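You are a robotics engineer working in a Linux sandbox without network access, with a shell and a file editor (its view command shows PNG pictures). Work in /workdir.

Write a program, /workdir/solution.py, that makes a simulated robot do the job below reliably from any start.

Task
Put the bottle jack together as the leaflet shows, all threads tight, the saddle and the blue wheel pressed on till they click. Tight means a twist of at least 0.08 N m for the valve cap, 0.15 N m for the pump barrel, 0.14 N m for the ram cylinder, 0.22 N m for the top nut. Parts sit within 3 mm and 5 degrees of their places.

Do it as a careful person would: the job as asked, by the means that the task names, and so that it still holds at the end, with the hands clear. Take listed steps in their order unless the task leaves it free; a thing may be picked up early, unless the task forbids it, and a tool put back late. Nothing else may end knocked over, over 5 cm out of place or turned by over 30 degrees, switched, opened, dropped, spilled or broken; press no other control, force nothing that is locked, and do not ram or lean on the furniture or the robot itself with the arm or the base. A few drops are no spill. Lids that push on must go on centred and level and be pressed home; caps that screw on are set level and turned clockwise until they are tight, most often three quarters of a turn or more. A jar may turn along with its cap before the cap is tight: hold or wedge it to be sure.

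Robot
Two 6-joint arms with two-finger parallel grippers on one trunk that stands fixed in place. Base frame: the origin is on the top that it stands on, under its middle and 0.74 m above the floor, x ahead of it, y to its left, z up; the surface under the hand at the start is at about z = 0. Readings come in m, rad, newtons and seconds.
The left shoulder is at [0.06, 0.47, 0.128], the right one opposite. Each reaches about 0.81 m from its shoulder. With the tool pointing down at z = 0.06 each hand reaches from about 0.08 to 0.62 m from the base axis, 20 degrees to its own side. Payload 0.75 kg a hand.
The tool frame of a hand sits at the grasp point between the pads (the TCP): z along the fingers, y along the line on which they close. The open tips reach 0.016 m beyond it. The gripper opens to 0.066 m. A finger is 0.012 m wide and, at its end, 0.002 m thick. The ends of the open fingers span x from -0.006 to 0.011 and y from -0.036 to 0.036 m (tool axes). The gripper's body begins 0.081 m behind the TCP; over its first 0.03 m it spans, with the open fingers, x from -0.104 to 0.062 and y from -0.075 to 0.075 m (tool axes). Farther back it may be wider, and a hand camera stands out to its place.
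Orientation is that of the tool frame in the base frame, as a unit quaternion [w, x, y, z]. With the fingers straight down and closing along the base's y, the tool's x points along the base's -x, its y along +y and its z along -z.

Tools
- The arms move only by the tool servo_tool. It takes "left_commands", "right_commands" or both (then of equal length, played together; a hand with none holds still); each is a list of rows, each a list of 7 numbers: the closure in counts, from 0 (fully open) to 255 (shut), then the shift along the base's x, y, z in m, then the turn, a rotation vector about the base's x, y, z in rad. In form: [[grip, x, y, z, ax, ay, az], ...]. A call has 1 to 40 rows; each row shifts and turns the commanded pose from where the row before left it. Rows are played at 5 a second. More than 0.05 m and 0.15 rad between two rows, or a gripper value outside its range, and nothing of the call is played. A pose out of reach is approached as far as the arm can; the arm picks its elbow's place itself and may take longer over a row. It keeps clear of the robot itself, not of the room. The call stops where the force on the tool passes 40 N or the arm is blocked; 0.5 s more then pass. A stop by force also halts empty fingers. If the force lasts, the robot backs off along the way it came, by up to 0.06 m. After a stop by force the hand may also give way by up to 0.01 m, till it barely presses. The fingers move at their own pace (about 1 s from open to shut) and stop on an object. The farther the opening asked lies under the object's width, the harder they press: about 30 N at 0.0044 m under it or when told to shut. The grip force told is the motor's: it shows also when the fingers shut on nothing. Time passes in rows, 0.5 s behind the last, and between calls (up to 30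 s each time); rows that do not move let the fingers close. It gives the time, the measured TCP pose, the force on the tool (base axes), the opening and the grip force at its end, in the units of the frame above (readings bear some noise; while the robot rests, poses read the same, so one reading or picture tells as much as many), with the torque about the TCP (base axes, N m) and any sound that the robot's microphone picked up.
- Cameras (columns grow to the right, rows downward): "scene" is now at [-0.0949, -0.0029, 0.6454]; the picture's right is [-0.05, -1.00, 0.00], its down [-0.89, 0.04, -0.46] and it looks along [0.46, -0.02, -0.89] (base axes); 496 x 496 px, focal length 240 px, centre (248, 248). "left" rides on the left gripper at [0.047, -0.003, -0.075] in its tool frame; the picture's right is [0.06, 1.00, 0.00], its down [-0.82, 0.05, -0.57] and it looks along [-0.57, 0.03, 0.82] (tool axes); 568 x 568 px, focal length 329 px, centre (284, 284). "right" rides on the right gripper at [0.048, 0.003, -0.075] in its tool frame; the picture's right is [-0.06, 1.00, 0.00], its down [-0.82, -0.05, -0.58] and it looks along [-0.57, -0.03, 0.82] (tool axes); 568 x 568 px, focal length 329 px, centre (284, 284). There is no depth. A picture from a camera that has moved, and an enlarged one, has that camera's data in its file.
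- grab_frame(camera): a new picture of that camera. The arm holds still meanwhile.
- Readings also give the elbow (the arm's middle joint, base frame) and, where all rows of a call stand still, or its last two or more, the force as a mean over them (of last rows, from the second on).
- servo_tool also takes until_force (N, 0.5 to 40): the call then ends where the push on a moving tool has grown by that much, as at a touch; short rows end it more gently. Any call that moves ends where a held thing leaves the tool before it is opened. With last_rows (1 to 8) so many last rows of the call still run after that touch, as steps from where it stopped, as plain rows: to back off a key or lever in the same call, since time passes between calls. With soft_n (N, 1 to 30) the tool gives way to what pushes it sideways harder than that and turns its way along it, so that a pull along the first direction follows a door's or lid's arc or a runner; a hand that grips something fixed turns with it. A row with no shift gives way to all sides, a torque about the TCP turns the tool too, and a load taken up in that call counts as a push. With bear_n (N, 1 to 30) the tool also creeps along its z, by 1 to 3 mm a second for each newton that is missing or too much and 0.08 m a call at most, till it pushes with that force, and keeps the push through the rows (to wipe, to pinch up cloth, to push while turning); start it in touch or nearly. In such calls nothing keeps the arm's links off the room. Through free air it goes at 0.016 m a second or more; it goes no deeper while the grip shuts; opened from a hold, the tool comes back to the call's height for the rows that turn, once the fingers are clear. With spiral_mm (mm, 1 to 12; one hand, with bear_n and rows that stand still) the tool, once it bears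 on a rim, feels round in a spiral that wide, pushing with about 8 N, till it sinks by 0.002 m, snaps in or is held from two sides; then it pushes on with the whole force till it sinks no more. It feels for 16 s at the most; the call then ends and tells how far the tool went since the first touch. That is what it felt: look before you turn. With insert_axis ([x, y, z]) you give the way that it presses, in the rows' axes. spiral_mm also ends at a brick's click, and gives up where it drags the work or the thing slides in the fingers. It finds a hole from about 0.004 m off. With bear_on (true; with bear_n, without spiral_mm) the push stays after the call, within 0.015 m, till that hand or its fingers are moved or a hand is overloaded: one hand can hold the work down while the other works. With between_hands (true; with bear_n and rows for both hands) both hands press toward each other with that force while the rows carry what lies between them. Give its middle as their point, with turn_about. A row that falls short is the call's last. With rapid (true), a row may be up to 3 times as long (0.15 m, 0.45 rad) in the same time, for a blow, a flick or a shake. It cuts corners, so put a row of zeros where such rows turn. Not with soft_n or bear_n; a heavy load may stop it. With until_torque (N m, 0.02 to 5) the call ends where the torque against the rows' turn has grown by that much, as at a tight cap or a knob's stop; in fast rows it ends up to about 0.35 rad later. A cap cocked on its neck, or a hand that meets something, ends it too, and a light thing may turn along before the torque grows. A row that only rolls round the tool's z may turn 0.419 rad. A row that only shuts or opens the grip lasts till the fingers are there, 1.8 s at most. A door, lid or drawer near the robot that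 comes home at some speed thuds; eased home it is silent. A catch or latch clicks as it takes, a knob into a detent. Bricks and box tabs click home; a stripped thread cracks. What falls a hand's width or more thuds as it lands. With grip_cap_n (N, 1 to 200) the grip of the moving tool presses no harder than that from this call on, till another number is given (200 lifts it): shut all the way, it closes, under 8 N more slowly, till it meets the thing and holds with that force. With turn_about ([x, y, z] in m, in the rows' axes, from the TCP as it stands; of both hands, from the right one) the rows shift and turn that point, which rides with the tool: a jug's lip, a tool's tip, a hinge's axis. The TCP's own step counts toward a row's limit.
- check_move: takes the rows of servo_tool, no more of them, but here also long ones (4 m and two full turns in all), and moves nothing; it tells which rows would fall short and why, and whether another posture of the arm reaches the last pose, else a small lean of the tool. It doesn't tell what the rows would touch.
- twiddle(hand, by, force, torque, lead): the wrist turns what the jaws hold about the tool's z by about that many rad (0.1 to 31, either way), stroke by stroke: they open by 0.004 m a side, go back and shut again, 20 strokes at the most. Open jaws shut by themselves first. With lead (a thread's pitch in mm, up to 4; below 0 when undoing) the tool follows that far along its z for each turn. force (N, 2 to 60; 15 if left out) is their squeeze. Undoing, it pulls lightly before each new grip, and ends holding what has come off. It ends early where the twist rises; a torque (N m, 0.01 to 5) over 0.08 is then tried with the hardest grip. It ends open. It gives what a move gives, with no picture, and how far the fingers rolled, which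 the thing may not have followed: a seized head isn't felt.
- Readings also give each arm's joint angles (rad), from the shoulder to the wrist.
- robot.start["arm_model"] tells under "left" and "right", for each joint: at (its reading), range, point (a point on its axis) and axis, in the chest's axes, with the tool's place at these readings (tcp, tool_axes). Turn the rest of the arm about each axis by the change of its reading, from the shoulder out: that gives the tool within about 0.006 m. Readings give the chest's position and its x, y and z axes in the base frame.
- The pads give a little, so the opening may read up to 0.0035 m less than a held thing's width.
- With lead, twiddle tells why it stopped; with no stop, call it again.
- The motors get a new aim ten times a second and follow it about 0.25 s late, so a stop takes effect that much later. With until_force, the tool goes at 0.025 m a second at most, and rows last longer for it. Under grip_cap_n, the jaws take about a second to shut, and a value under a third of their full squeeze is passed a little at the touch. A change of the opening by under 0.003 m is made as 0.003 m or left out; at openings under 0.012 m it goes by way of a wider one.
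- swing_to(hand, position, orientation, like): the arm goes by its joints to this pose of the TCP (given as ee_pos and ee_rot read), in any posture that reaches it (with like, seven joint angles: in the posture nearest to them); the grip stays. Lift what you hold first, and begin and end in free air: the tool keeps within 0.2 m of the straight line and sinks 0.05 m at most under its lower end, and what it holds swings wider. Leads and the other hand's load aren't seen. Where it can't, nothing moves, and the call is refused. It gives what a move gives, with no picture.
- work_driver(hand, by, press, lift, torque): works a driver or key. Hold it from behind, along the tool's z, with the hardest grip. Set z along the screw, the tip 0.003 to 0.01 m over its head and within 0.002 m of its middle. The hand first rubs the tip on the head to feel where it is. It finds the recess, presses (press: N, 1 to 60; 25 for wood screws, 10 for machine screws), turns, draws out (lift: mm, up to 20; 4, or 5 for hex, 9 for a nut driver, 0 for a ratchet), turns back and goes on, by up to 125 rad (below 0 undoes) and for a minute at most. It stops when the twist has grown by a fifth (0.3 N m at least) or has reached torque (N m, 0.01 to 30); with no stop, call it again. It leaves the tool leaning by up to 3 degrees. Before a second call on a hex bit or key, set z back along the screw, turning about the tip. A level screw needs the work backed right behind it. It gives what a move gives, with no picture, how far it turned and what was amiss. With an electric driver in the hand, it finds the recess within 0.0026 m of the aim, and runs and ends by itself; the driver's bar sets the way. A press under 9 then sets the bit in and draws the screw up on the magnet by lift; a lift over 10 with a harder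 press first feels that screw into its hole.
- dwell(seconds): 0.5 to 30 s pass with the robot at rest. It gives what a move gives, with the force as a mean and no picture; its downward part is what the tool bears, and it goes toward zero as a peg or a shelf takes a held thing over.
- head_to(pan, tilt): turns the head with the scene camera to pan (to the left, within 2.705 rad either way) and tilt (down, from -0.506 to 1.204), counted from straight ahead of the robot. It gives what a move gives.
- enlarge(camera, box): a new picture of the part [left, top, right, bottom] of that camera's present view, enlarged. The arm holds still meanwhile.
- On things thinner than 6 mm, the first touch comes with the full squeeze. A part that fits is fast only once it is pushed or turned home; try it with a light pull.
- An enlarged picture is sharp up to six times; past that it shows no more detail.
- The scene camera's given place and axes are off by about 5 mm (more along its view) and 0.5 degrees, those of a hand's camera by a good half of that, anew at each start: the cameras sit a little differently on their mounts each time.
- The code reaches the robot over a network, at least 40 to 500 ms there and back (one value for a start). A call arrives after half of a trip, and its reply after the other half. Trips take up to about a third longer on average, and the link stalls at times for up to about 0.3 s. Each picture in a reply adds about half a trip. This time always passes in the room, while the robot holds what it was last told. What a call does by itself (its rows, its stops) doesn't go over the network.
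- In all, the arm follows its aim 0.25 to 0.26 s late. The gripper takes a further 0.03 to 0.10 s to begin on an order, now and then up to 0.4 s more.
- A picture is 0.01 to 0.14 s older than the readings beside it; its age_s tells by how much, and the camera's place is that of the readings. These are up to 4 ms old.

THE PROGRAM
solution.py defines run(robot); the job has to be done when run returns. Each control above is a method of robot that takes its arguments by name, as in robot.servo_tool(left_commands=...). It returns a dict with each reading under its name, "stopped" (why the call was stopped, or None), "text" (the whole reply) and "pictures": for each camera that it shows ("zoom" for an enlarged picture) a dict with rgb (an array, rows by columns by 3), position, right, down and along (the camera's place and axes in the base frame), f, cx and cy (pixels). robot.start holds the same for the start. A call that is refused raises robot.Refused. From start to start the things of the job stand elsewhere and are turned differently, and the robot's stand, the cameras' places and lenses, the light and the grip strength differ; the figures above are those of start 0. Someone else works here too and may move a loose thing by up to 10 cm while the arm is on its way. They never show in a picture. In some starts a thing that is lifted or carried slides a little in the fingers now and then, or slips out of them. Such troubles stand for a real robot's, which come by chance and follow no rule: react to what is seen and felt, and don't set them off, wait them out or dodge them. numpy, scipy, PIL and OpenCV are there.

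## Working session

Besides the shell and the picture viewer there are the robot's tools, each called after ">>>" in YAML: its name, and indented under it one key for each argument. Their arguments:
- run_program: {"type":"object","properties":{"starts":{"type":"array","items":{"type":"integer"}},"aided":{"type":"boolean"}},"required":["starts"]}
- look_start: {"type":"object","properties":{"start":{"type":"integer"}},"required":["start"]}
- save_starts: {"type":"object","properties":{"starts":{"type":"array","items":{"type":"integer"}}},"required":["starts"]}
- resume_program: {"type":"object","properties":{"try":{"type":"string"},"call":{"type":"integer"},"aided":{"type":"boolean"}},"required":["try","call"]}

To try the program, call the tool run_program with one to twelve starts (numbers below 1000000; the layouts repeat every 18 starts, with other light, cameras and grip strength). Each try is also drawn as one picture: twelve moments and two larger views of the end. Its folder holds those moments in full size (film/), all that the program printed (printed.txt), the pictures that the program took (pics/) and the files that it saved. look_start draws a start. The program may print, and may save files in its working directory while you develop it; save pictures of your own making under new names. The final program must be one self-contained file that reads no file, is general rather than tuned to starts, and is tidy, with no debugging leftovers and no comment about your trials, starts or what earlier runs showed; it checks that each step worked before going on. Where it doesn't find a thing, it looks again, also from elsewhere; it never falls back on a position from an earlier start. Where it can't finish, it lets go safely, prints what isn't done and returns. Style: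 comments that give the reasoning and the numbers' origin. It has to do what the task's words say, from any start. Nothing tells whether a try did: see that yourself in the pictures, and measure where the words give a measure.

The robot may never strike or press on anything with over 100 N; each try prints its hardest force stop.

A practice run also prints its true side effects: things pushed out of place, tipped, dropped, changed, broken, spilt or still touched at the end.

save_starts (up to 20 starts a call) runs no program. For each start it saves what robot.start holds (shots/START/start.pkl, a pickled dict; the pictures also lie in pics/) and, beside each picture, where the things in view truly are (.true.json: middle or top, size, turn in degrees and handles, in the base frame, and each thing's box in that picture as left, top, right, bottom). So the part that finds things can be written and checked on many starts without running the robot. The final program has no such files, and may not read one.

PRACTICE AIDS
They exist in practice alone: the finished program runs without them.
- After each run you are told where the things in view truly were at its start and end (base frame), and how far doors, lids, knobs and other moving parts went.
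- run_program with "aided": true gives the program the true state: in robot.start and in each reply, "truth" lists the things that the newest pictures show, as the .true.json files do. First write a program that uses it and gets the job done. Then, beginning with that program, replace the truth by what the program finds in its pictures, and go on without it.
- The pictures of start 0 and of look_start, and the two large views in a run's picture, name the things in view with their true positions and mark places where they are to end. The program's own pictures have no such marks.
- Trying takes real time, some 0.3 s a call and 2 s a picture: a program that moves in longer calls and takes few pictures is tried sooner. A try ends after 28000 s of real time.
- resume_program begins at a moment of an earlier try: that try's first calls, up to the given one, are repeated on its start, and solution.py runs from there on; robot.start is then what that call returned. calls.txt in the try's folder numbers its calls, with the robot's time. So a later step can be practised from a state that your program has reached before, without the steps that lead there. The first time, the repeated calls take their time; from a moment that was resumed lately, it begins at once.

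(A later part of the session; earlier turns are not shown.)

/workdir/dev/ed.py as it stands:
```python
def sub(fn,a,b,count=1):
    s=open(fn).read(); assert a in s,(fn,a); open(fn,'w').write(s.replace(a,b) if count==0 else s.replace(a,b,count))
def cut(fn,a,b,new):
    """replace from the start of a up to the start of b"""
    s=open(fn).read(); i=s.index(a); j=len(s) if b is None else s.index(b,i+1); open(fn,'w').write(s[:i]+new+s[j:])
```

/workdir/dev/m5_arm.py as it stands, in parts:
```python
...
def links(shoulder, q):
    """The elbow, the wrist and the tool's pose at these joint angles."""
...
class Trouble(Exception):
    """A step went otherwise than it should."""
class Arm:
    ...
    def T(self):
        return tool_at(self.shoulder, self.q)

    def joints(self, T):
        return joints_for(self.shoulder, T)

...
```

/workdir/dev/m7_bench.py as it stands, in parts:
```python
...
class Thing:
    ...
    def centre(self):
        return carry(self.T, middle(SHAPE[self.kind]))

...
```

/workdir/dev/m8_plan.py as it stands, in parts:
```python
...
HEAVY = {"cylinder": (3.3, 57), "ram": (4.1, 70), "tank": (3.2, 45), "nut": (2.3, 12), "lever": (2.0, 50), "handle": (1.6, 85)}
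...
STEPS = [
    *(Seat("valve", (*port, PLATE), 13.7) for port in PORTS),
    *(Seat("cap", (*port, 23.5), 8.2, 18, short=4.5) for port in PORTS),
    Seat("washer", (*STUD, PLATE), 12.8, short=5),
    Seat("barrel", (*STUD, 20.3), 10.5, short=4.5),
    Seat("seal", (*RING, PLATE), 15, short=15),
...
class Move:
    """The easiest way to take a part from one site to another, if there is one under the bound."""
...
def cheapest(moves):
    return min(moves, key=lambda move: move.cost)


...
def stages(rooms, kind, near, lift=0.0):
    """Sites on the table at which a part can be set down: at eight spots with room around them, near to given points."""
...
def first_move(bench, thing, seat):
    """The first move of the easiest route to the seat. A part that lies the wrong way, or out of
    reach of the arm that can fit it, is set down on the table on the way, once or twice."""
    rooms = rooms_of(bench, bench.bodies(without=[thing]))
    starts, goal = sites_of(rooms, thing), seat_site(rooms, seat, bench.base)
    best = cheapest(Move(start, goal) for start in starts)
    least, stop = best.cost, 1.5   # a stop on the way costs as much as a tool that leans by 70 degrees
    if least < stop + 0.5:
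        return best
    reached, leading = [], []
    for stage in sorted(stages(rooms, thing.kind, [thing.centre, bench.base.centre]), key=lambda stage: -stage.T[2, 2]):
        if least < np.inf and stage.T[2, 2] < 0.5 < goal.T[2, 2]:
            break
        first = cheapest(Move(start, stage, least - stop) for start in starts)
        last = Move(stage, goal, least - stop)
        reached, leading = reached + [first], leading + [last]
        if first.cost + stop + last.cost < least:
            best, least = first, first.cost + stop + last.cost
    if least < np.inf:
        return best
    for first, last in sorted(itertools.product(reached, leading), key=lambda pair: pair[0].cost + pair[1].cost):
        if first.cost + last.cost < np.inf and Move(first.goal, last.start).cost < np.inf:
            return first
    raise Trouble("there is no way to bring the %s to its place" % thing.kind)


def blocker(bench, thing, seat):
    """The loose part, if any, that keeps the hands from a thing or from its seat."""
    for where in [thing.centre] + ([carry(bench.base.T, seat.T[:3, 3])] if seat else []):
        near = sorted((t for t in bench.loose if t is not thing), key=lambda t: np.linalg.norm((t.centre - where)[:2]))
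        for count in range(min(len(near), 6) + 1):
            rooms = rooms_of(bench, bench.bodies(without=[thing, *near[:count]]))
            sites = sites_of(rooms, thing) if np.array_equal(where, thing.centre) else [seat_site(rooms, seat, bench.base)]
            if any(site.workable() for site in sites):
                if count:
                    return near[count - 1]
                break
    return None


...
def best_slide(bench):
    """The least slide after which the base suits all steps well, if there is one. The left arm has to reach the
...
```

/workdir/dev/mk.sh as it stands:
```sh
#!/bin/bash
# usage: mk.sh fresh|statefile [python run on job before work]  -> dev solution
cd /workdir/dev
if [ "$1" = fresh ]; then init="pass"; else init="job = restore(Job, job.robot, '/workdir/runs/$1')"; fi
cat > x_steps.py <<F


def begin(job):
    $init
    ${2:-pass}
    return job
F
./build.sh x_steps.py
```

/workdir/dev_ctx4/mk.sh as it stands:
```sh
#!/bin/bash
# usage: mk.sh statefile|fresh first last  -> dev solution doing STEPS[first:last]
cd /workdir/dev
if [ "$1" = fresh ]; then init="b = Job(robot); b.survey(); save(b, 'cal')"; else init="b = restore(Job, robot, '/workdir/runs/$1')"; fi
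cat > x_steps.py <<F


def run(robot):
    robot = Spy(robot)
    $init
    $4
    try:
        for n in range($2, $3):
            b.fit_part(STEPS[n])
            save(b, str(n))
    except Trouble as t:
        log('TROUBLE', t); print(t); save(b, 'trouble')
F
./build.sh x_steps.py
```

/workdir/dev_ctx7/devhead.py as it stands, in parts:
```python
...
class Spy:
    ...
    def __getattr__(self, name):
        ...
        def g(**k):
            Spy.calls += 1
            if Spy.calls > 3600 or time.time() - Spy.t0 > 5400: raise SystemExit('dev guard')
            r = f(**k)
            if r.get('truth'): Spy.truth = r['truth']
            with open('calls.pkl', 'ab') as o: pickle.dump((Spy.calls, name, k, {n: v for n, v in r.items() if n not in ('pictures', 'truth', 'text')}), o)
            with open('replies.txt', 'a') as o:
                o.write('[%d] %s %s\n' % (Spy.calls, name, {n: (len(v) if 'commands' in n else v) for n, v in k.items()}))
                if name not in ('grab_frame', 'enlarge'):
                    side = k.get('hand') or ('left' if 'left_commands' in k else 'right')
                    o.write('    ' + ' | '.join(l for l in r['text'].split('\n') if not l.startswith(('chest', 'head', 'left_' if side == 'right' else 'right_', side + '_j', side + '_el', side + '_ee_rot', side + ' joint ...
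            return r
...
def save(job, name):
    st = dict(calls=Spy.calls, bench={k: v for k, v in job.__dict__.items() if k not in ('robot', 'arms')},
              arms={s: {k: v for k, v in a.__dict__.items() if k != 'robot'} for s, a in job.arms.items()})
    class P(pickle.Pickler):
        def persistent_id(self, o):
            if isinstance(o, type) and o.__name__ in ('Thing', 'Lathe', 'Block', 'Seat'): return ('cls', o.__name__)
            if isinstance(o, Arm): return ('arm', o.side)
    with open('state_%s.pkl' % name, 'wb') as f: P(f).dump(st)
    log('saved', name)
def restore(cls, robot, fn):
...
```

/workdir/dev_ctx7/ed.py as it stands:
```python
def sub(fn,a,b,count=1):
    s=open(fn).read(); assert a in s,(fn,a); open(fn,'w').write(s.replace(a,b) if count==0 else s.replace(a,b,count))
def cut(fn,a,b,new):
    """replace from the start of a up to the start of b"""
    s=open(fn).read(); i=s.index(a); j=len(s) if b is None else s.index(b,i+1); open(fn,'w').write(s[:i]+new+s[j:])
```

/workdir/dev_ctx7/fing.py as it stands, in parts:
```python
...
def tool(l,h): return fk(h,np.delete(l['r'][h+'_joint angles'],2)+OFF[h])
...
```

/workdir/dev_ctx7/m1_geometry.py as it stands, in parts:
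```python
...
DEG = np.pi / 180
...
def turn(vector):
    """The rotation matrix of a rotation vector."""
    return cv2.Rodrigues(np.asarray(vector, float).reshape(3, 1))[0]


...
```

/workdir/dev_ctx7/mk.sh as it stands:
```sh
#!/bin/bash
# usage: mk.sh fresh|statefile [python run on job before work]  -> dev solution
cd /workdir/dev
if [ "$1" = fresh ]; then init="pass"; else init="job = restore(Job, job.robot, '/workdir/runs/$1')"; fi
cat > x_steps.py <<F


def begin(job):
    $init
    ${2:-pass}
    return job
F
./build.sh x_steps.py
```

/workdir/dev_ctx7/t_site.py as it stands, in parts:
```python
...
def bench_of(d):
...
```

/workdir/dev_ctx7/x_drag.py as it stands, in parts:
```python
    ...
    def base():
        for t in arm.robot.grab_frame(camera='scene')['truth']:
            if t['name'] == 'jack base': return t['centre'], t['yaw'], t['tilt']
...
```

```bash
cd /workdir/dev; export OMP_NUM_THREADS=1; cat > /tmp/e.py <<'F'
from ed import *
cut('m8_plan.py','''    reached, leading = [], []
''','''def blocker(''','''    reached, leading = [], []
    for stage in sorted(stages(rooms, thing.kind, [thing.centre, bench.base.centre]), key=lambda stage: -stage.T[2, 2]):
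        if least < 3.5 * stop and stage.T[2, 2] < 0.5 < goal.T[2, 2]:
            break
        first = cheapest(Move(start, stage, least - stop) for start in starts)
        last = Move(stage, goal, least - stop)
        reached, leading = reached + [first], leading + [last]
        detour = sum(np.linalg.norm((stage.T - end.T)[:2, 3]) for end in (starts[0], goal)) - np.linalg.norm((goal.T - thing.T)[:2, 3])
        if first.cost + stop + last.cost + detour < least:
            best, least = first, first.cost + stop + last.cost + detour
    for first, last in sorted(itertools.product(reached, leading), key=lambda pair: pair[0].cost + pair[1].cost):
        spare = least - (first.cost + last.cost + 2 * stop)
        if least > 3.5 * stop and spare > 0 and Move(first.goal, last.start, spare).cost < spare:
            return first
    if least == np.inf:
        raise Trouble("there is no way to bring the %s to its place" % thing.kind)
    return best


''')
F
python3 - < /tmp/e.py; cat > /tmp/t.py <<'F'
from t_site import *
def burden(arm,tool,kind):
    q=arm.joints(tool); e,w,_=links(arm.shoulder,q)
    return ((np.array([e,w,tool[:3,3]])-arm.shoulder[:3,3])@turn(Z*q[0])@X)@[9.3,8.8,3.9+HEAVY.get(kind,[0])[0]]
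np.seterr(all='raise')
for d in ('../runs/040_start31','../runs/040_start35'):
    b=bench_of(d); b.base.T=best_slide(b).goal
    for n,seat in enumerate(STEPS[:8]):
        things=[t for t in b.loose if t.kind==seat.kind]
        if seat.kind in('cylinder','barrel'):
          t=things[0]
          for k in range(4):
            t0=time.time(); m=first_move(b,t,seat); print(d[-2:],seat.kind,t.centre.round(2),'%.1f %s%s b %.1f %.1f tilt %d'%(m.cost,m.arm.side[0],'' if m.goal.seat else ' staged',burden(m.arm,m.take,t.kind),burden(m.arm,m.leave,t.kind),np.arccos(-m.take[2,2])/DEG),m.goal.T[:3,2].round(1),round(time.time()-t0))
            if m.goal.seat: break
            t.T=m.goal.T
        if things: b.loose.remove(things[0])
        b.base.fitted=b.base.fitted+seat.solids
F
sed -i "s/np.seterr(all='raise')//" /tmp/t.py; python3 - < /tmp/t.py
```

```text
31 barrel [ 0.06 -0.06  0.01] 0.7 r staged b 6.7 7.4 tilt 29 [-0. -1.  0.] 16
31 barrel [ 0.2  -0.12  0.01] 1.5 r staged b 4.2 6.9 tilt 45 [0. 0. 1.] 5
31 barrel [0.13 0.   0.02] 1.1 l b 7.9 8.3 tilt 0 [0. 0. 1.] 1
31 cylinder [0.48 0.08 0.02] 4.0 l staged b 11.5 3.7 tilt 14 [0. 1. 0.] 8
31 cylinder [0.15 0.23 0.02] 2.0 l staged b 3.0 6.1 tilt 30 [0. 0. 1.] 3
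31 cylinder [0.15 0.23 0.06] 0.0 l b 4.1 7.7 tilt 0 [0. 0. 1.] 0
35 barrel [ 0.19 -0.31  0.01] 1.5 r staged b 4.1 4.8 tilt 29 [0. 0. 1.] 4
35 barrel [ 0.2  -0.22  0.02] 1.3 r b 4.1 9.5 tilt 0 [0. 0. 1.] 0
35 cylinder [ 0.47 -0.    0.02] 1.8 r staged b 10.8 6.7 tilt 45 [0. 0. 1.] 8
35 cylinder [ 0.13 -0.22  0.06] 0.0 r staged b 3.9 8.5 tilt 0 [0. 0. 1.] 9
35 cylinder [ 0.3  -0.1   0.06] 1.2 l staged b 11.0 4.0 tilt 30 [0. 0. 1.] 3
35 cylinder [0.33 0.28 0.06] 0.0 l b 5.8 9.1 tilt 0 [0. 0. 1.] 0
```

```bash
cd /workdir/runs; for d in 040_*; do echo $d $(stat -c '%y' $d/pics/* | sort | sed -n '1p;$p' | cut -c12-19) $(stat -c '%y' $d/log.txt | cut -c12-19); done; for d in 042_*; do echo $d $(stat -c '%y' $d/pics/* | sort | sed -n '1p;$p' | cut -c12-19) $(ls $d/pics | wc -l) $(du -sh $d | cut -f1); done; df -h /workdir | tail -1; cd ../dev; sed -i 's/Spy.calls > 3600 or time.time() - Spy.t0 > 5400/Spy.calls > 3600 or time.time() - Spy.t0 > 7800/' devhead.py; ./mk.sh fresh; python3 -m pyflakes ../solution.py 2>/dev/null | head
```

```text
040_start20 00:00:00 00:00:00 14:58:45
040_start22 00:00:00 00:00:00 14:58:53
040_start23 00:00:00 00:00:00 14:58:46
040_start24 00:00:00 00:00:00 14:58:43
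040_start26 00:00:00 00:00:00 14:58:28
040_start27 00:00:00 00:00:00 14:58:37
040_start28 00:00:00 00:00:00 14:58:48
040_start29 00:00:00 00:00:00 14:58:51
040_start31 00:00:00 00:00:00 14:58:51
040_start33 00:00:00 00:00:00 14:58:10
040_start34 00:00:00 00:00:00 14:59:00
040_start35 00:00:00 00:00:00 14:58:28
042_start38 00:00:00 00:00:00 182 131M
042_start46 00:00:00 00:00:00 212 159M
042_start49 00:00:00 00:00:00 180 133M
042_start53 00:00:00 00:00:00 358 296M
/dev/vda        252G  4.2G   77G   6% /
built
```

```bash
cd /workdir/dev; sed -i "s/    log('saved', name)/    log('saved', name, 'wall %.0f cpu %.0f clock %.0f' % (time.time() - Spy.t0, time.process_time(), max(a.clock for a in job.arms.values())))/; s/Spy.t0 > 7800/Spy.t0 > 10000/" devhead.py; ./mk.sh fresh
```

```text
built
```

>>> run_program:
  starts: [54,55,58,60,62,63,67,70]
  aided: true

```text
start 54: the program ran to its end; ended at 3016 s after 1997 calls; force stops 2, the hardest at 46 N; side effects: none; picture: runs/043_start54/film.png
truly, at the start (base frame, m): jack base middle [0.201, -0.045, 0.051], turned 151.0 degrees; check valve middle [0.378, 0.303, 0.012], turned 123.0 degrees; check valve middle [0.332, 0.314, 0.012], turned -7.0 degrees; copper washer middle [0.361, 0.107, 0.017], turned -89.0 degrees; return spring middle [0.201, -0.215, 0.01], turned -124.0 degrees; pump plunger middle [0.271, 0.164, 0.021], turned 106.0 degrees; tank seal middle [0.375, 0.245, 0.019], turned -89.0 degrees; tank seal middle [0.377, 0.165, 0.019], turned -89.0 degrees; jack ram middle [0.338, -0.215, 0.073], turned -120.0 degrees; oil tank middle [0.404, -0.005, 0.045], turned -111.0 degrees; pump lever middle [0.403, -0.319, 0.009], turned -130.0 degrees; pivot pin middle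 [0.225, -0.397, 0.01], turned 168.0 degrees; jack handle middle [0.403, -0.166, 0.011], turned 74.0 degrees; valve cap middle [0.29, 0.221, 0.013], turned 179.0 degrees; valve cap middle [0.466, 0.261, 0.013], turned 137.0 degrees; pump barrel middle [0.173, 0.173, 0.013], turned -160.0 degrees
truly, at the end (base frame, m): jack base middle [0.195, 0.043, 0.051], turned 146.0 degrees; copper washer middle [0.141, 0.079, 0.019], turned -34.0 degrees; pump plunger middle [0.141, 0.08, 0.062], turned -32.0 degrees; tank seal middle [0.216, 0.027, 0.111], turned -111.0 degrees; tank seal middle [0.216, 0.027, 0.02], turned 144.0 degrees; jack ram middle [0.217, 0.028, 0.091], turned 11.0 degrees; oil tank middle [0.217, 0.028, 0.068], turned -70.0 degrees; pump lever middle [0.138, 0.08, 0.092], turned 147.0 degrees; pivot pin middle [0.181, 0.064, 0.093], turned -38.0 degrees; jack handle middle [0.056, 0.134, 0.085], turned 147.0 degrees; valve cap middle [0.234, -0.018, 0.036], turned 159.0 degrees; valve cap middle [0.266, 0.03, 0.036], turned 88.0 degrees; pump barrel middle [0.141, 0.079, 0.041], turned 52.0 degrees; top nut middle [0.217, 0.028, 0.127], turned -48.0 degrees; jack saddle middle [0.217, 0.028, 0.163], turned -110.0 degrees; release wheel middle [0.167, 0.101, 0.032], turned 43.0 degrees
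Trouble with the cap: the fingers did not close on the cap.
Trouble with the cap: the right arm was stopped in row 1 (right hand): the force on the tool passed its limit at 46 N (the readings are from after the stop); the commanded pose is now the measured one.
Trouble with the cap: the left arm was stopped in row 1 (left hand): the force on the tool passed its limit at 40 N (the readings are from after the stop); the commanded pose is now the measured one.
Trouble with the spring: the spring does not go in.
Trouble with the pin: the pin slipped out of the fingers.
The jack is put together.

start 55: the program ran to its end; ended at 3720 s after 2680 calls; force stops 0; side effects: none; picture: runs/043_start55/film.png
truly, at the start (base frame, m): jack base middle [0.19, -0.024, 0.051], turned 96.0 degrees; check valve middle [0.362, 0.343, 0.012], turned -144.0 degrees; check valve middle [0.307, 0.163, 0.012], turned 97.0 degrees; copper washer middle [0.385, 0.112, 0.017], turned -98.0 degrees; return spring middle [0.384, -0.291, 0.01], turned 3.0 degrees; pump plunger middle [0.312, 0.041, 0.021], turned -65.0 degrees; tank seal middle [0.421, 0.246, 0.019], turned -98.0 degrees; tank seal middle [0.41, 0.167, 0.019], turned -98.0 degrees; jack ram middle [0.374, -0.226, 0.073], turned -73.0 degrees; oil tank middle [0.518, 0.218, 0.045], turned -39.0 degrees; pump lever middle [0.187, -0.329, 0.009], turned -3.0 degrees; pivot pin middle [0.519, -0.312, 0.01], turned 174.0 degrees; jack handle middle [0.38, -0.408, 0.011], turned -109.0 degrees; valve cap middle [0.236, 0.172, 0.013], turned -68.0 degrees; valve cap middle [0.235, 0.257, 0.013], turned 49.0 degrees; pump barrel middle [0.306, -0.064, 0.013], turned -119.0 degrees
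truly, at the end (base frame, m): jack base middle [0.18, -0.02, 0.051], turned 91.0 degrees; return spring middle [0.384, -0.291, 0.01], turned 3.0 degrees; pump plunger middle [0.312, 0.041, 0.021], turned -65.0 degrees; tank seal middle [0.181, -0.042, 0.113], turned 0.0 degrees; tank seal middle [0.18, -0.047, 0.021], turned 68.0 degrees; jack ram middle [0.18, -0.046, 0.091], turned -55.0 degrees; oil tank middle [0.18, -0.047, 0.068], turned -102.0 degrees; pump lever middle [0.187, -0.329, 0.009], turned -3.0 degrees; pivot pin middle [0.519, -0.312, 0.01], turned 174.0 degrees; jack handle middle [0.38, -0.408, 0.011], turned -109.0 degrees; valve cap middle [0.152, -0.087, 0.036], turned 113.0 degrees; valve cap middle [0.21, -0.086, 0.036], turned -54.0 degrees; pump barrel middle [0.178, 0.045, 0.041], turned 58.0 degrees; ram cylinder middle [0.18, -0.047, 0.076], turned -43.0 degrees; top nut middle [0.117, 0.315, 0.013], turned -79.0 degrees; jack saddle middle [0.385, -0.057, 0.008], turned 61.0 degrees
Trouble with the barrel: the barrel does not get tight.
Trouble with the barrel: the fingers did not close on the barrel.
Trouble with the tank: the tank does not go in.
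Trouble with the tank: the tank does not go in.
Trouble with the seal: the seal is not on its seat.
Trouble with the seal: the seal is not to be seen.
Trouble with the seal: the seal is not to be seen.
Trouble with the seal: the seal is not to be seen.
Trouble with the seal: the seal is not to be seen.
Trouble with the seal: the seal is not to be seen.
Stopped, as the seal is not to be seen. Not fitted: seal, nut, wheel, saddle, spring, plunger, lever, pin, handle.

start 58: the program ran to its end; ended at 2817 s after 2104 calls; force stops 0; side effects: none; picture: runs/043_start58/film.png
truly, at the start (base frame, m): jack base middle [0.335, 0.009, 0.051], turned -90.0 degrees; check valve middle [0.424, -0.074, 0.012], turned 31.0 degrees; copper washer middle [0.434, 0.185, 0.017], turned -88.0 degrees; return spring middle [0.249, 0.111, 0.01], turned 23.0 degrees; pump plunger middle [0.312, 0.158, 0.021], turned -134.0 degrees; tank seal middle [0.446, 0.324, 0.019], turned -88.0 degrees; tank seal middle [0.449, 0.244, 0.019], turned -88.0 degrees; jack ram middle [0.574, -0.246, 0.073], turned -87.0 degrees; oil tank middle [0.335, 0.387, 0.045], turned 43.0 degrees; pump lever middle [0.208, -0.072, 0.009], turned 162.0 degrees; pivot pin middle [0.436, -0.226, 0.01], turned -168.0 degrees; jack handle middle [0.289, -0.213, 0.011], turned 18.0 degrees; valve cap middle [0.305, 0.222, 0.013], turned -92.0 degrees; valve cap middle [0.255, 0.216, 0.013], turned -3.0 degrees; pump barrel middle [0.148, -0.221, 0.013], turned 62.0 degrees; ram cylinder middle [0.104, 0.283, 0.015], turned -167.0 degrees
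truly, at the end (base frame, m): jack base middle [0.356, 0.073, 0.051], turned -78.0 degrees; copper washer middle [0.369, 0.009, 0.019], turned 74.0 degrees; pump plunger middle [0.369, 0.009, 0.062], turned -175.0 degrees; tank seal middle [0.349, 0.098, 0.021], turned -58.0 degrees; oil tank middle [0.349, 0.098, 0.068], turned 10.0 degrees; pump lever middle [0.371, 0.007, 0.092], turned -77.0 degrees; pivot pin middle [0.351, 0.048, 0.092], turned -78.0 degrees; jack handle middle [0.406, -0.148, 0.011], turned 45.0 degrees; valve cap middle [0.37, 0.144, 0.036], turned -93.0 degrees; valve cap middle [0.313, 0.132, 0.036], turned 69.0 degrees; pump barrel middle [0.369, 0.009, 0.041], turned 39.0 degrees; top nut middle [0.35, 0.099, 0.127], turned 102.0 degrees; jack saddle middle [0.35, 0.098, 0.163], turned -53.0 degrees; release wheel middle [0.335, 0.012, 0.032], turned 88.0 degrees; red rag middle [0.331, 0.752, 0.012], its own corners [[0.407, 0.845, 0.001], [0.265, 0.843, 0.001], [0.245, 0.676, 0.001], [0.401, 0.678, 0.002]], 48% lying open; parts board middle [0.449, 0.242, 0.015], turned -88.0 degrees
Trouble with the wheel: the wheel does not go in.
Trouble with the wheel: the wheel does not go in.
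Trouble with the handle: the base is not where it was.
Trouble with the handle: the base is not where it was.
Trouble with the handle: the base is not where it was.
Trouble with the handle: the base is not where it was.
Trouble with the handle: the base is not where it was.
Trouble with the handle: the base is not where it was.
Stopped, as the base is not where it was. Not fitted: handle.

start 60: the program ran to its end; ended at 4623 s after 2757 calls; force stops 1, the hardest at 40 N; side effects: none; picture: runs/043_start60/film.png
truly, at the start (base frame, m): jack base middle [0.327, -0.047, 0.051], turned 110.0 degrees; check valve middle [0.368, 0.274, 0.012], turned 144.0 degrees; copper washer middle [0.435, 0.141, 0.017], turned -90.0 degrees; return spring middle [0.16, -0.273, 0.01], turned 104.0 degrees; pump plunger middle [0.461, 0.363, 0.021], turned 100.0 degrees; tank seal middle [0.453, 0.279, 0.019], turned -90.0 degrees; tank seal middle [0.453, 0.199, 0.019], turned -90.0 degrees; jack ram middle [0.508, -0.277, 0.073], turned -81.0 degrees; oil tank middle [0.309, 0.156, 0.045], turned 63.0 degrees; pump lever middle [0.354, -0.25, 0.009], turned 164.0 degrees; pivot pin middle [0.276, -0.38, 0.01], turned -158.0 degrees; jack handle middle [0.432, -0.034, 0.011], turned -88.0 degrees; valve cap middle [0.223, 0.112, 0.013], turned -29.0 degrees; valve cap middle [0.265, 0.276, 0.013], turned 50.0 degrees; pump barrel middle [0.54, -0.335, 0.013], turned -94.0 degrees; ram cylinder middle [0.34, 0.37, 0.015], turned 89.0 degrees
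truly, at the end (base frame, m): jack base middle [0.31, 0.141, 0.051], turned 88.0 degrees; oil tank middle [0.308, 0.114, 0.068], turned 7.0 degrees; pump lever middle [0.313, 0.208, 0.092], turned 86.0 degrees; pivot pin middle [0.32, 0.163, 0.092], turned 87.0 degrees; jack handle middle [0.352, -0.055, 0.011], turned -46.0 degrees; valve cap middle [0.278, 0.075, 0.036], turned 85.0 degrees; valve cap middle [0.336, 0.073, 0.036], turned -164.0 degrees; pump barrel middle [0.312, 0.206, 0.041], turned 116.0 degrees; top nut middle [0.309, 0.114, 0.131], turned -179.0 degrees; jack saddle middle [0.309, 0.114, 0.163], turned -33.0 degrees; red rag middle [0.331, 0.752, 0.012], its own corners [[0.407, 0.845, 0.001], [0.265, 0.843, 0.001], [0.245, 0.676, 0.001], [0.401, 0.678, 0.002]], 48% lying open; parts board middle [0.453, 0.197, 0.015], turned -90.0 degrees
Trouble with the cap: the left arm was stopped in row 1 (left hand): the force on the tool passed its limit at 40 N (the readings are from after the stop); the commanded pose is now the measured one.
Trouble with the barrel: the barrel does not get tight.
Trouble with the cylinder: the cylinder does not get tight.
Trouble with the handle: the base is not where it was.
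Trouble with the handle: the handle slipped out of the fingers.
Trouble with the handle: the base is not where it was.
Trouble with the handle: the base is not where it was.
Trouble with the handle: the base is not where it was.
Trouble with the handle: the base is not where it was.
Stopped, as the base is not where it was. Not fitted: handle.

start 62: the program ran to its end; ended at 3927 s after 2436 calls; force stops 0; side effects: none; picture: runs/043_start62/film.png
truly, at the start (base frame, m): jack base middle [0.232, 0.176, 0.051], turned -25.0 degrees; copper washer middle [0.411, 0.25, 0.017], turned -90.0 degrees; return spring middle [0.306, -0.182, 0.01], turned -114.0 degrees; pump plunger middle [0.244, 0.374, 0.021], turned 22.0 degrees; tank seal middle [0.428, 0.388, 0.019], turned -90.0 degrees; tank seal middle [0.428, 0.308, 0.019], turned -90.0 degrees; jack ram middle [0.346, -0.099, 0.073], turned -79.0 degrees; oil tank middle [0.373, 0.018, 0.045], turned 125.0 degrees; pump lever middle [0.155, -0.064, 0.009], turned -150.0 degrees; pivot pin middle [0.397, -0.07, 0.01], turned 3.0 degrees; jack handle middle [0.296, -0.292, 0.011], turned -143.0 degrees; valve cap middle [0.44, -0.008, 0.013], turned -85.0 degrees; valve cap middle [0.026, 0.189, 0.013], turned -56.0 degrees; pump barrel middle [0.16, -0.205, 0.013], turned -72.0 degrees; ram cylinder middle [0.539, 0.385, 0.015], turned 125.0 degrees; top nut middle [0.318, 0.407, 0.013], turned -159.0 degrees
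truly, at the end (base frame, m): jack base middle [0.233, 0.185, 0.051], turned -26.0 degrees; oil tank middle [0.208, 0.197, 0.068], turned 126.0 degrees; pump lever middle [0.293, 0.156, 0.092], turned -26.0 degrees; pivot pin middle [0.249, 0.166, 0.092], turned -26.0 degrees; jack handle middle [0.152, -0.003, 0.011], turned -90.0 degrees; valve cap middle [0.16, 0.187, 0.036], turned -60.0 degrees; valve cap middle [0.185, 0.24, 0.036], turned -134.0 degrees; pump barrel middle [0.291, 0.157, 0.041], turned -56.0 degrees; top nut middle [0.208, 0.196, 0.127], turned 139.0 degrees; jack saddle middle [0.208, 0.196, 0.163], turned 120.0 degrees; release wheel middle [0.268, 0.131, 0.032], turned 145.0 degrees; parts board middle [0.428, 0.306, 0.015], turned -90.0 degrees
Trouble with the barrel: the barrel does not get tight.
Trouble with the handle: the base is not where it was.
Trouble with the handle: the base is not where it was.
Trouble with the handle: the base is not where it was.
Trouble with the handle: the base is not where it was.
Trouble with the handle: the base is not where it was.
Trouble with the handle: the base is not where it was.
Stopped, as the base is not where it was. Not fitted: handle.

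start 63: the program ran to its end; ended at 3017 s after 1807 calls; force stops 0; side effects: none; picture: runs/043_start63/film.png
truly, at the start (base frame, m): jack base middle [0.414, -0.111, 0.051], turned 5.0 degrees; check valve middle [0.402, -0.022, 0.012], turned 180.0 degrees; return spring middle [0.22, -0.359, 0.01], turned 47.0 degrees; pump plunger middle [0.325, 0.191, 0.021], turned -46.0 degrees; tank seal middle [0.446, 0.358, 0.019], turned -84.0 degrees; tank seal middle [0.454, 0.278, 0.019], turned -84.0 degrees; jack ram middle [0.546, -0.266, 0.073], turned -59.0 degrees; oil tank middle [0.272, -0.072, 0.045], turned -124.0 degrees; pump lever middle [0.436, -0.249, 0.009], turned 43.0 degrees; pivot pin middle [0.287, -0.31, 0.01], turned -19.0 degrees; jack handle middle [0.399, -0.41, 0.011], turned 156.0 degrees; valve cap middle [0.29, 0.033, 0.013], turned -103.0 degrees; valve cap middle [0.262, 0.374, 0.013], turned 96.0 degrees; pump barrel middle [0.312, -0.227, 0.013], turned -116.0 degrees; ram cylinder middle [0.366, 0.08, 0.015], turned -71.0 degrees; top nut middle [0.139, 0.328, 0.013], turned 89.0 degrees
truly, at the end (base frame, m): jack base middle [0.21, 0.026, 0.051], turned -28.0 degrees; copper washer middle [0.267, -0.004, 0.019], turned 32.0 degrees; return spring middle [0.268, -0.004, 0.066], turned -39.0 degrees; pump plunger middle [0.267, -0.004, 0.062], turned -11.0 degrees; tank seal middle [0.185, 0.038, 0.02], turned -25.0 degrees; oil tank middle [0.185, 0.038, 0.068], turned -178.0 degrees; pump lever middle [0.269, -0.005, 0.092], turned -28.0 degrees; pivot pin middle [0.225, 0.007, 0.093], turned -28.0 degrees; jack handle middle [0.356, -0.051, 0.085], turned -28.0 degrees; valve cap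 middle [0.164, 0.083, 0.036], turned 168.0 degrees; valve cap middle [0.137, 0.032, 0.036], turned 37.0 degrees; pump barrel middle [0.267, -0.004, 0.041], turned -153.0 degrees; top nut middle [0.186, 0.039, 0.127], turned -162.0 degrees; jack saddle middle [0.186, 0.039, 0.163], turned 123.0 degrees; release wheel middle [0.243, -0.029, 0.032], turned -116.0 degrees; red rag middle [0.331, 0.752, 0.012], its own corners [[0.407, 0.845, 0.001], [0.265, 0.843, 0.001], [0.245, 0.676, 0.001], [0.401, 0.678, 0.002]], 48% lying open
Trouble with the spring: the spring does not go in.
The jack is put together.

start 67: the program ran to its end; ended at 844 s after 549 calls; force stops 0; side effects: jack washer is still touched; jack base is still touched; picture: runs/043_start67/film.png
truly, at the start (base frame, m): jack base middle [0.331, 0.073, 0.051], turned -1.0 degrees; check valve middle [0.403, -0.019, 0.012], turned -26.0 degrees; copper washer middle [0.458, 0.224, 0.017], turned -89.0 degrees; return spring middle [0.251, -0.034, 0.01], turned -46.0 degrees; pump plunger middle [0.395, 0.21, 0.021], turned 41.0 degrees; tank seal middle [0.473, 0.362, 0.019], turned -89.0 degrees; tank seal middle [0.475, 0.282, 0.019], turned -89.0 degrees; jack ram middle [0.385, -0.143, 0.073], turned -71.0 degrees; oil tank middle [0.181, 0.094, 0.045], turned -148.0 degrees; pump lever middle [0.295, -0.173, 0.009], turned -141.0 degrees; pivot pin middle [0.404, -0.296, 0.01], turned 144.0 degrees; jack handle middle [0.492, -0.215, 0.011], turned 92.0 degrees; valve cap middle [0.291, 0.328, 0.013], turned -133.0 degrees; valve cap middle [0.134, 0.344, 0.013], turned -80.0 degrees; pump barrel middle [0.073, -0.065, 0.013], turned 173.0 degrees; ram cylinder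 middle [0.495, 0.077, 0.015], turned 70.0 degrees
truly, at the end (base frame, m): jack base middle [0.305, 0.145, 0.051], turned -68.0 degrees; copper washer middle [0.342, 0.071, 0.083], turned 45.0 degrees; return spring middle [0.251, -0.034, 0.01], turned -46.0 degrees; jack ram middle [0.385, -0.143, 0.073], turned -71.0 degrees; oil tank middle [0.181, 0.094, 0.045], turned -148.0 degrees; pump lever middle [0.295, -0.173, 0.009], turned -141.0 degrees; pivot pin middle [0.404, -0.296, 0.01], turned 144.0 degrees; jack handle middle [0.492, -0.215, 0.011], turned 92.0 degrees; valve cap middle [0.307, 0.218, 0.036], turned -156.0 degrees; valve cap middle [0.253, 0.196, 0.036], turned -132.0 degrees; pump barrel middle [0.073, -0.065, 0.013], turned 173.0 degrees; ram cylinder middle [0.495, 0.077, 0.015], turned 70.0 degrees; top nut middle [0.307, 0.436, 0.013], turned 98.0 degrees; jack saddle middle [0.325, -0.024, 0.008], turned 43.0 degrees; release wheel middle [0.117, -0.18, 0.009], turned -179.0 degrees; parts board middle [0.475, 0.28, 0.015], turned -89.0 degrees
Trouble with the washer: the washer does not go in.
Trouble with the washer: the washer does not go in.
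Trouble with the washer: there is no place to set the washer down.
Trouble with the washer: the base is not where it was.
Trouble with the washer: there is no place to set the washer down.
Trouble with the washer: the base is not where it was.
Stopped, as the base is not where it was. Not fitted: washer, barrel, seal, cylinder, ram, tank, seal, nut, wheel, saddle, spring, plunger, lever, pin, handle.

start 70: the program ran to its end; ended at 2380 s after 1516 calls; force stops 1, the hardest at 41 N; side effects: none; picture: runs/043_start70/film.png
truly, at the start (base frame, m): jack base middle [0.406, 0.014, 0.051], turned 22.0 degrees; check valve middle [0.437, -0.181, 0.012], turned -50.0 degrees; check valve middle [0.209, 0.262, 0.012], turned -27.0 degrees; copper washer middle [0.452, 0.169, 0.017], turned -90.0 degrees; return spring middle [0.292, -0.358, 0.01], turned -100.0 degrees; pump plunger middle [0.359, 0.137, 0.021], turned -60.0 degrees; tank seal middle [0.47, 0.307, 0.019], turned -90.0 degrees; tank seal middle [0.47, 0.227, 0.019], turned -90.0 degrees; jack ram middle [0.442, -0.237, 0.073], turned -65.0 degrees; pump lever middle [0.279, -0.169, 0.009], turned -71.0 degrees; pivot pin middle [0.101, -0.359, 0.01], turned 89.0 degrees; jack handle middle [0.473, -0.353, 0.011], turned -156.0 degrees; valve cap middle [0.284, 0.372, 0.013], turned -92.0 degrees; valve cap middle [0.287, 0.169, 0.013], turned -147.0 degrees; pump barrel middle [0.203, -0.02, 0.013], turned -141.0 degrees; ram cylinder middle [0.178, 0.158, 0.015], turned -106.0 degrees
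truly, at the end (base frame, m): jack base middle [0.212, 0.041, 0.051], turned 15.0 degrees; copper washer middle [0.274, 0.057, 0.019], turned -165.0 degrees; return spring middle [0.292, -0.358, 0.01], turned -100.0 degrees; pump plunger middle [0.359, 0.137, 0.021], turned -60.0 degrees; tank seal middle [0.191, 0.035, 0.107], turned -86.0 degrees; tank seal middle [0.17, 0.091, 0.015], turned 11.0 degrees; jack ram middle [0.185, 0.035, 0.091], turned -18.0 degrees; oil tank middle [0.185, 0.035, 0.063], turned 164.0 degrees; pump lever middle [0.279, -0.169, 0.009], turned -71.0 degrees; pivot pin middle [0.101, -0.359, 0.01], turned 89.0 degrees; jack handle middle [0.473, -0.353, 0.011], turned -156.0 degrees; valve cap middle [0.154, -0.004, 0.036], turned 81.0 degrees; valve cap middle [0.139, 0.052, 0.036], turned 158.0 degrees; pump barrel middle [0.274, 0.058, 0.041], turned 25.0 degrees; ram cylinder middle [0.185, 0.034, 0.076], turned -24.0 degrees; top nut middle [0.359, 0.264, 0.013], turned 100.0 degrees
Trouble with the cap: the left arm was stopped in row 1 (left hand): the force on the tool passed its limit at 41 N (the readings are from after the stop); the commanded pose is now the measured one.
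Trouble with the cylinder: the base is not where it was.
Trouble with the seal: the seal is not on its seat.
solution.py:1699: RuntimeWarning: invalid value encountered in scalar subtract
  spare = least - (first.cost + last.cost + 2 * stop)
Trouble with the seal: there is no way to bring the seal to its place.
Trouble with the seal: there is no way to bring the seal to its place.
Trouble with the seal: there is no way to bring the seal to its place.
Trouble with the seal: there is no way to bring the seal to its place.
Trouble with the seal: there is no way to bring the seal to its place.
Stopped, as there is no way to bring the seal to its place. Not fitted: seal, nut, wheel, saddle, spring, plunger, lever, pin, handle.
```

```bash
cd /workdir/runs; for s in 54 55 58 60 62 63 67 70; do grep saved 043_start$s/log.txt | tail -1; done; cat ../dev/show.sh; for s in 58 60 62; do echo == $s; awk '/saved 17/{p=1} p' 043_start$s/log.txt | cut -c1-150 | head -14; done
```

```text
[1996] saved 18 wall 5706 cpu 243 clock 3011
[2679] saved trouble2679 wall 6483 cpu 213 clock 3714
[2091] saved trouble2091 wall 5549 cpu 171 clock 2796
[2743] saved trouble2743 wall 7796 cpu 288 clock 4592
[2422] saved trouble2422 wall 6886 cpu 156 clock 3899
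[1806] saved 18 wall 5677 cpu 158 clock 3010
[548] saved trouble548 wall 2022 cpu 121 clock 843
[1515] saved trouble1515 wall 4510 cpu 349 clock 2346
#!/bin/bash
# usage: show.sh run [grep -v pattern]
sed -e 's/np.float64//g; s/array//g; s/  */ /g; s/\[ /[/g; s/ \]/]/g; s/fingers rolled/rolled/' /workdir/runs/$1*/log.txt | cut -c1-${W:-200} | grep -v -E "${2:-base 0|at hold|before|let go}"
== 58
[1847] saved 17 wall 5222 cpu 157 clock 2476
[1847] plan handle 0.632 right tilts [0, 0] to [368.04 -10.26  93.  ] cam [-1.  0.] hold (95, -1.5707963267948966, 0)
[1850] refind handle 0.871 [-2.64  1.19  0.  ] -0.672
[1860] at hold [-0.27  0.27 -0.62 -0.76 -1.73  0.83]
[1861] gripped 20.300 [-0.3   0.36 -0.62 -0.75 -1.73  0.83]
[1864] travel right True 1 26
[1867] load handle 20.300 (np.float64(0.7), array([ 0.16, -0.25,  0.59,  0.  ,  0.07,  0.05])) (np.float64(0.73), array([-0.18, -0.28,  1.29,  0.01, -
[1867] base 0.000 [0. 0. 0. 0. 0. 0.]
[1867] TROUBLE the base is not where it was
[1867] saved trouble1867 wall 5243 cpu 158 clock 2499
[1868] travel right True 1 55
[1877] refresh True []
[1877] stock []
[1877] travel right True 1 58
== 60
[2515] saved 17 wall 7391 cpu 262 clock 4212
[2515] plan handle 1.612 left tilts [30, 30] to [309.88 226.33  93.  ] cam [-0.87  0.  ] hold (95, -2.0943951023931953, 0)
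[2518] refind handle 0.949 [-1.39  1.85  0.  ] 0.511
[2527] at hold [ 1.23 -0.59  0.16  4.64  5.73 -1.26]
[2528] gripped 20.400 [ 0.83  0.98  0.07 -1.07  2.44 -1.15]
[2531] travel left True 1 77
[2534] load handle 20.400 (np.float64(0.53), array([-0.07, -0.6 ,  0.12,  0.05,  0.13,  0.1 ])) (np.float64(0.52), array([-0.13, -0.7 ,  0.26,  0.13, 
[2534] base 0.000 [ 0. -0.  0. -0. -0. -0.]
[2534] TROUBLE the base is not where it was
[2534] saved trouble2534 wall 7424 cpu 264 clock 4244
[2535] travel left True 1 48
[2544] refresh True []
[2544] stock []
[2544] travel left True 1 105
== 62
[2159] saved 17 wall 6443 cpu 127 clock 3494
[2159] plan handle 0.114 right tilts [0, 0] to [283.34   8.34  11.  ] cam [-0.33 -0.94] hold (95, 1.5707963267948966, 0)
[2162] refind handle 0.906 [-1.79 -0.67 -0.  ] 0.052
[2169] at hold [ 0.24 -0.03  0.44  1.85 -1.43  1.77]
[2170] gripped 20.300 [ 0.   -0.07  0.13 -0.7  -0.38 -0.76]
[2173] travel right True 1 38
[2176] load handle 20.300 (np.float64(0.77), array([ 0.32, -0.76,  0.24, -0.  ,  0.19, -0.08])) (np.float64(0.77), array([ 0.39, -0.77,  0.18, -0.  , 
[2180] put left 1.3 side [0.44 0.94 0.  ] tilt [-0.37 -0.57  0.11] F [0.52 1.7  0.92] w 20.3 
[2181] let go [218.14 -56.34  20.39] [0.41 1.09 2.8 ]
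[2184] plan handle 0.796 left tilts [15, 15] to [304.05 150.23  93.  ] cam [-0.97 -0.  ] hold (95, -1.8325957145940461, 0)
[2188] refind handle 0.870 [0.73 1.78 0.  ] -0.432
[2196] at hold [ 1.13 -0.6  -0.37  3.55  1.24  3.55]
[2197] gripped 20.300 [ 1.04 -0.53 -0.45  3.55  1.24  3.55]
[2200] travel left True 1 33
```

```bash
cd /workdir/dev; W=200 ./show.sh 043_start54 "base 0|at hold|advance|trim|view|cost|unsuited|drag " | awk '/saved 1 /{p=1} /saved 3 /{p=0} p' | cut -c1-210 | head -70
```

```text
[167] saved 1 wall 577 cpu 75 clock 303
[167] plan cap 0.083 left tilts [0, 0] to [244.03 0.44 23.5] cam [0.71 -0.71] hold (15, 0.0, 0)
[170] refind cap 0.913 [-0.29 -1.38 0.] -0.000
[178] gripped 27.200 [0.67 -0.6 -0.47 1.94 3.15 1.18]
[184] load cap 27.200 ((0.68), ([0.82, 0.07, 0.08, -0.03, -0. , -0.])) ((0.7), ([0.94, 0.08, -0.09, -0.21, -0.13, -0.]))
[190] load cap 27.200 ((0.64), ([0.09, -0.02, -0.1 , 0.01, -0.03, 0.])) ((0.66), ([0.15, -0.02, -0.22, 0.09, -0.17, 0.]))
[199] bear left 4.4 side [0.84 0.86 0.] tilt [-0.08 -0.2 -0.27] F [-0.37 2.74 8.13] w 27.2 
[200] bear left 4.4 side [0.84 0.86 0.] tilt [-0.08 -0.2 -0.27] F [-0.88 3.78 6.19] w 27.2 
[200] strokes -1.571 2.800
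[209] stroke 3.129 twist 0.010 -0.030 off [-0.66 -1.09 -2.16] [3.02 -2.67 7.34] sq [0.56 -1.29] [1.3 -2.4 -0.2] 27.400 0
[216] TROUBLE the fingers did not close on the cap
[216] saved trouble216 wall 723 cpu 77 clock 365
[217] let go [248.39 0.47 50.19] [-1.63 3.01 -1.43]
[229] refresh True []
[229] stock []
[236] seated cap [0.15 -0.12] [0.15 -0.12]
[239] seated cap [0.35 0.48] [0.35 0.48]
[239] saved placed wall 791 cpu 93 clock 400
[239] reach over cap 0.080 right [0. 1.]
[243] strokes -1.571 2.640
[250] stroke 3.131 twist 0.040 0.010 off [0.41 -0.07 -1.09] [-3.32 3.22 -0.72] sq [-0.08 0.33] [1.1 3.8 4.2] 25.000 0
[257] stroke 6.265 twist 0.040 -0.020 off [0.35 1.46 0.56] [0.11 0.95 0.6] sq [-0.38 -0.11] [-0.6 1.6 0.4] 27.900 0
[265] stroke 9.392 twist -0.030 -0.020 off [-1.18 -0.19 -0.68] [2.07 -1.9 -0.36] sq [-0.38 -0.11] [-0.9 -2.5 1.1] 27.900 0
[273] stroke 12.521 twist -0.020 -0.011 off [-0.63 -0.1 -0.52] [0.04 -3.01 -0.03] sq [-0.69 -0.57] [-1.1 -3. -0.3] 28.100 0
[280] stroke 15.659 twist 0.020 -0.001 off [-0.54 0.49 -0.78] [-0.99 -1.4 1.99] sq [-1.08 -1.14] [-3. -8.8 -12.5] 27.700 0
[284] TROUBLE the right arm was stopped in row 1 (right hand): the force on the tool passed its limit at 46 N (the readings are from after the stop); the commanded pose is now the measured one
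[284] saved trouble284 wall 1015 cpu 94 clock 500
[284] let go [236.22 -13.93 65.85] [-0.6 -3.3 2.9]
[296] refresh True []
[296] stock []
[303] seated cap [0.64 1.78] [0.64 1.78]
[303] saved placed wall 1085 cpu 109 clock 531
[303] reach over cap 0.083 right [0. 1.]
[307] strokes -1.571 2.600
[315] stroke 3.140 twist 0.020 -0.028 off [-0.13 0.25 0.43] [-0.32 0.29 -0.47] sq [-0.07 -0.1] [-1. -2.1 0.2] 27.700 0
[323] stroke 6.274 twist 0.020 -0.031 off [-0.27 0.11 -0.83] [-1.8 -2.14 -0.25] sq [-0.52 -0.67] [-2.4 -4.5 -3.2] 27.900 0
[331] stroke 9.388 twist -0.020 -0.053 off [0.91 0.87 0.32] [-4.56 -0.48 0.15] sq [-1.28 -1.65] [-2.4 -4.6 -4.5] 27.900 0
[339] stroke 9.850 twist 0.040 0.152 off [-0.19 1.93 0.98] [-0.5 -0.15 0.07] sq [-1.78 -2.28] [-0.6 -1. -0.3] 27.900 stopped in row 5 (ri 0
[344] stroke 9.879 twist 0.021 0.130 off [-0.9 0.39 0.77] [-0.01 -0.04 0.01] sq [-1.78 -2.28] [-0.5 -1. 0.1] 28.100 stopped in row 4 (ri 0
[348] stroke 9.893 twist -0.020 0.090 off [-0.61 0.44 0.65] [-0.11 0.1 -0.01] sq [-1.78 -2.28] [-0.5 0.6 -0.5] 28.100 stopped in row 4 (ri 0
[352] stroke 9.918 twist 0.010 0.190 off [-0.62 0.42 0.65] [0.07 -0.04 0.] sq [-1.78 -2.28] [-0.3 -0.1 0.6] 28.100 stopped in row 4 (ri 0
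[353] let go [225.52 -21.17 50.] [-0.53 -0.87 -0.49]
[358] seated cap [0.65 0.56] [0.65 0.56]
[358] saved 2 wall 1294 cpu 110 clock 628
[358] plan cap 0.082 left tilts [0, 0] to [262.93 22.09 23.5] cam [0.87 -0.5] hold (15, 0.0, 0)
[362] refind cap 0.904 [-1.57 -0.6 0.] -0.000
[367] gripped 27.400 [-0.86 0.06 -0.43 -0.03 -2.57 -1.23]
[373] load cap 27.400 ((0.71), ([-0.27, 0.05, -0.03, -0.05, -0.01, 0.])) ((0.72), ([-0.3 , 0.04, 0.04, -0.23, 0. , 0.]))
[381] load cap 27.400 ((0.72), ([0.08, -0.01, -0.21, -0.02, 0.06, -0.])) ((0.73), ([0.13, -0.01, -0.34, -0.08, 0.16, 0.]))
[392] bear left 4.3 side [0.76 1.36 0.] tilt [-0.04 0.14 -0.16] F [-3.24 6.85 7.63] w 27.2 stops so far: 1, the hardest at 46 N
[392] strokes -1.571 2.800
[401] stroke 3.130 twist -0.030 -0.050 off [-0.73 0.09 1.03] [1.54 1.5 -0.44] sq [0.06 0.28] [0.6 -0.6 0.6] 27.200 0
[409] stroke 6.259 twist -0.010 0.012 off [0.06 0.09 -1.13] [3.5 3.14 -1.04] sq [0.31 0.87] [-0.6 5.2 -3.1] 27.400 0
[414] TROUBLE the left arm was stopped in row 1 (left hand): the force on the tool passed its limit at 40 N (the readings are from after the stop); the commanded pose is now the measured one
[414] saved trouble414 wall 1484 cpu 112 clock 712
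[414] let go [266.22 23.77 62.73] [-1.5 3.4 5.3]
[426] refresh True []
[426] stock []
[432] seated cap [0.76 2.87] [0.76 2.87]
[432] saved placed wall 1536 cpu 127 clock 733
[432] reach over cap 0.074 left [0.87 -0.5]
[436] strokes -1.571 2.840
[444] stroke 3.131 twist -0.000 0.001 off [-1.34 -0.65 0.32] [-0.33 0.16 -0.81] sq [0.11 -0.26] [1.5 -3.3 4.6] 27.900 0
[452] stroke 6.259 twist -0.020 -0.100 off [-0.39 -0.06 -1.14] [1.5 0.62 -0.62] sq [0.13 -0.31] [-1. 2. 6.3] 28.100 0
[459] stroke 9.388 twist -0.049 -0.001 off [-0.5 0.28 -0.67] [1.6 0.05 -0.78] sq [0.14 -0.31] [-0.6 1.7 4.7] 28.100 0
[467] stroke 12.524 twist 0.039 -0.067 off [-0.41 -0.64 0.09] [1.57 1.58 -1.14] sq [0.18 -0.42] [-0.4 0.2 -0.3] 28.100 0
[475] stroke 13.787 twist 0.031 0.131 off [-0.08 1.68 0.29] [1.07 1.89 0.12] sq [0.16 0.24] [1. -2.2 -0.4] 28.100 stopped in row 11 (l 0
[483] stroke 13.814 twist 0.010 0.110 off [-0.96 0.14 -0.9] [0.07 0.03 -0.11] sq [0.16 0.24] [-0.4 1.6 0.1] 27.700 stopped in row 4 (le 0
[491] stroke 13.826 twist 0.030 0.070 off [-1.19 -0.07 -1.3] [-0.11 0.02 0.] sq [0.16 0.24] [-1.3 3.3 0.8] 27.700 stopped in row 4 (le 0
[499] stroke 13.848 twist -0.020 0.100 off [-0.98 -0.52 -1.38] [0. -0.08 -0.] sq [0.16 0.24] [-1.2 3.1 0.3] 27.700 stopped in row 4 (le 0
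```

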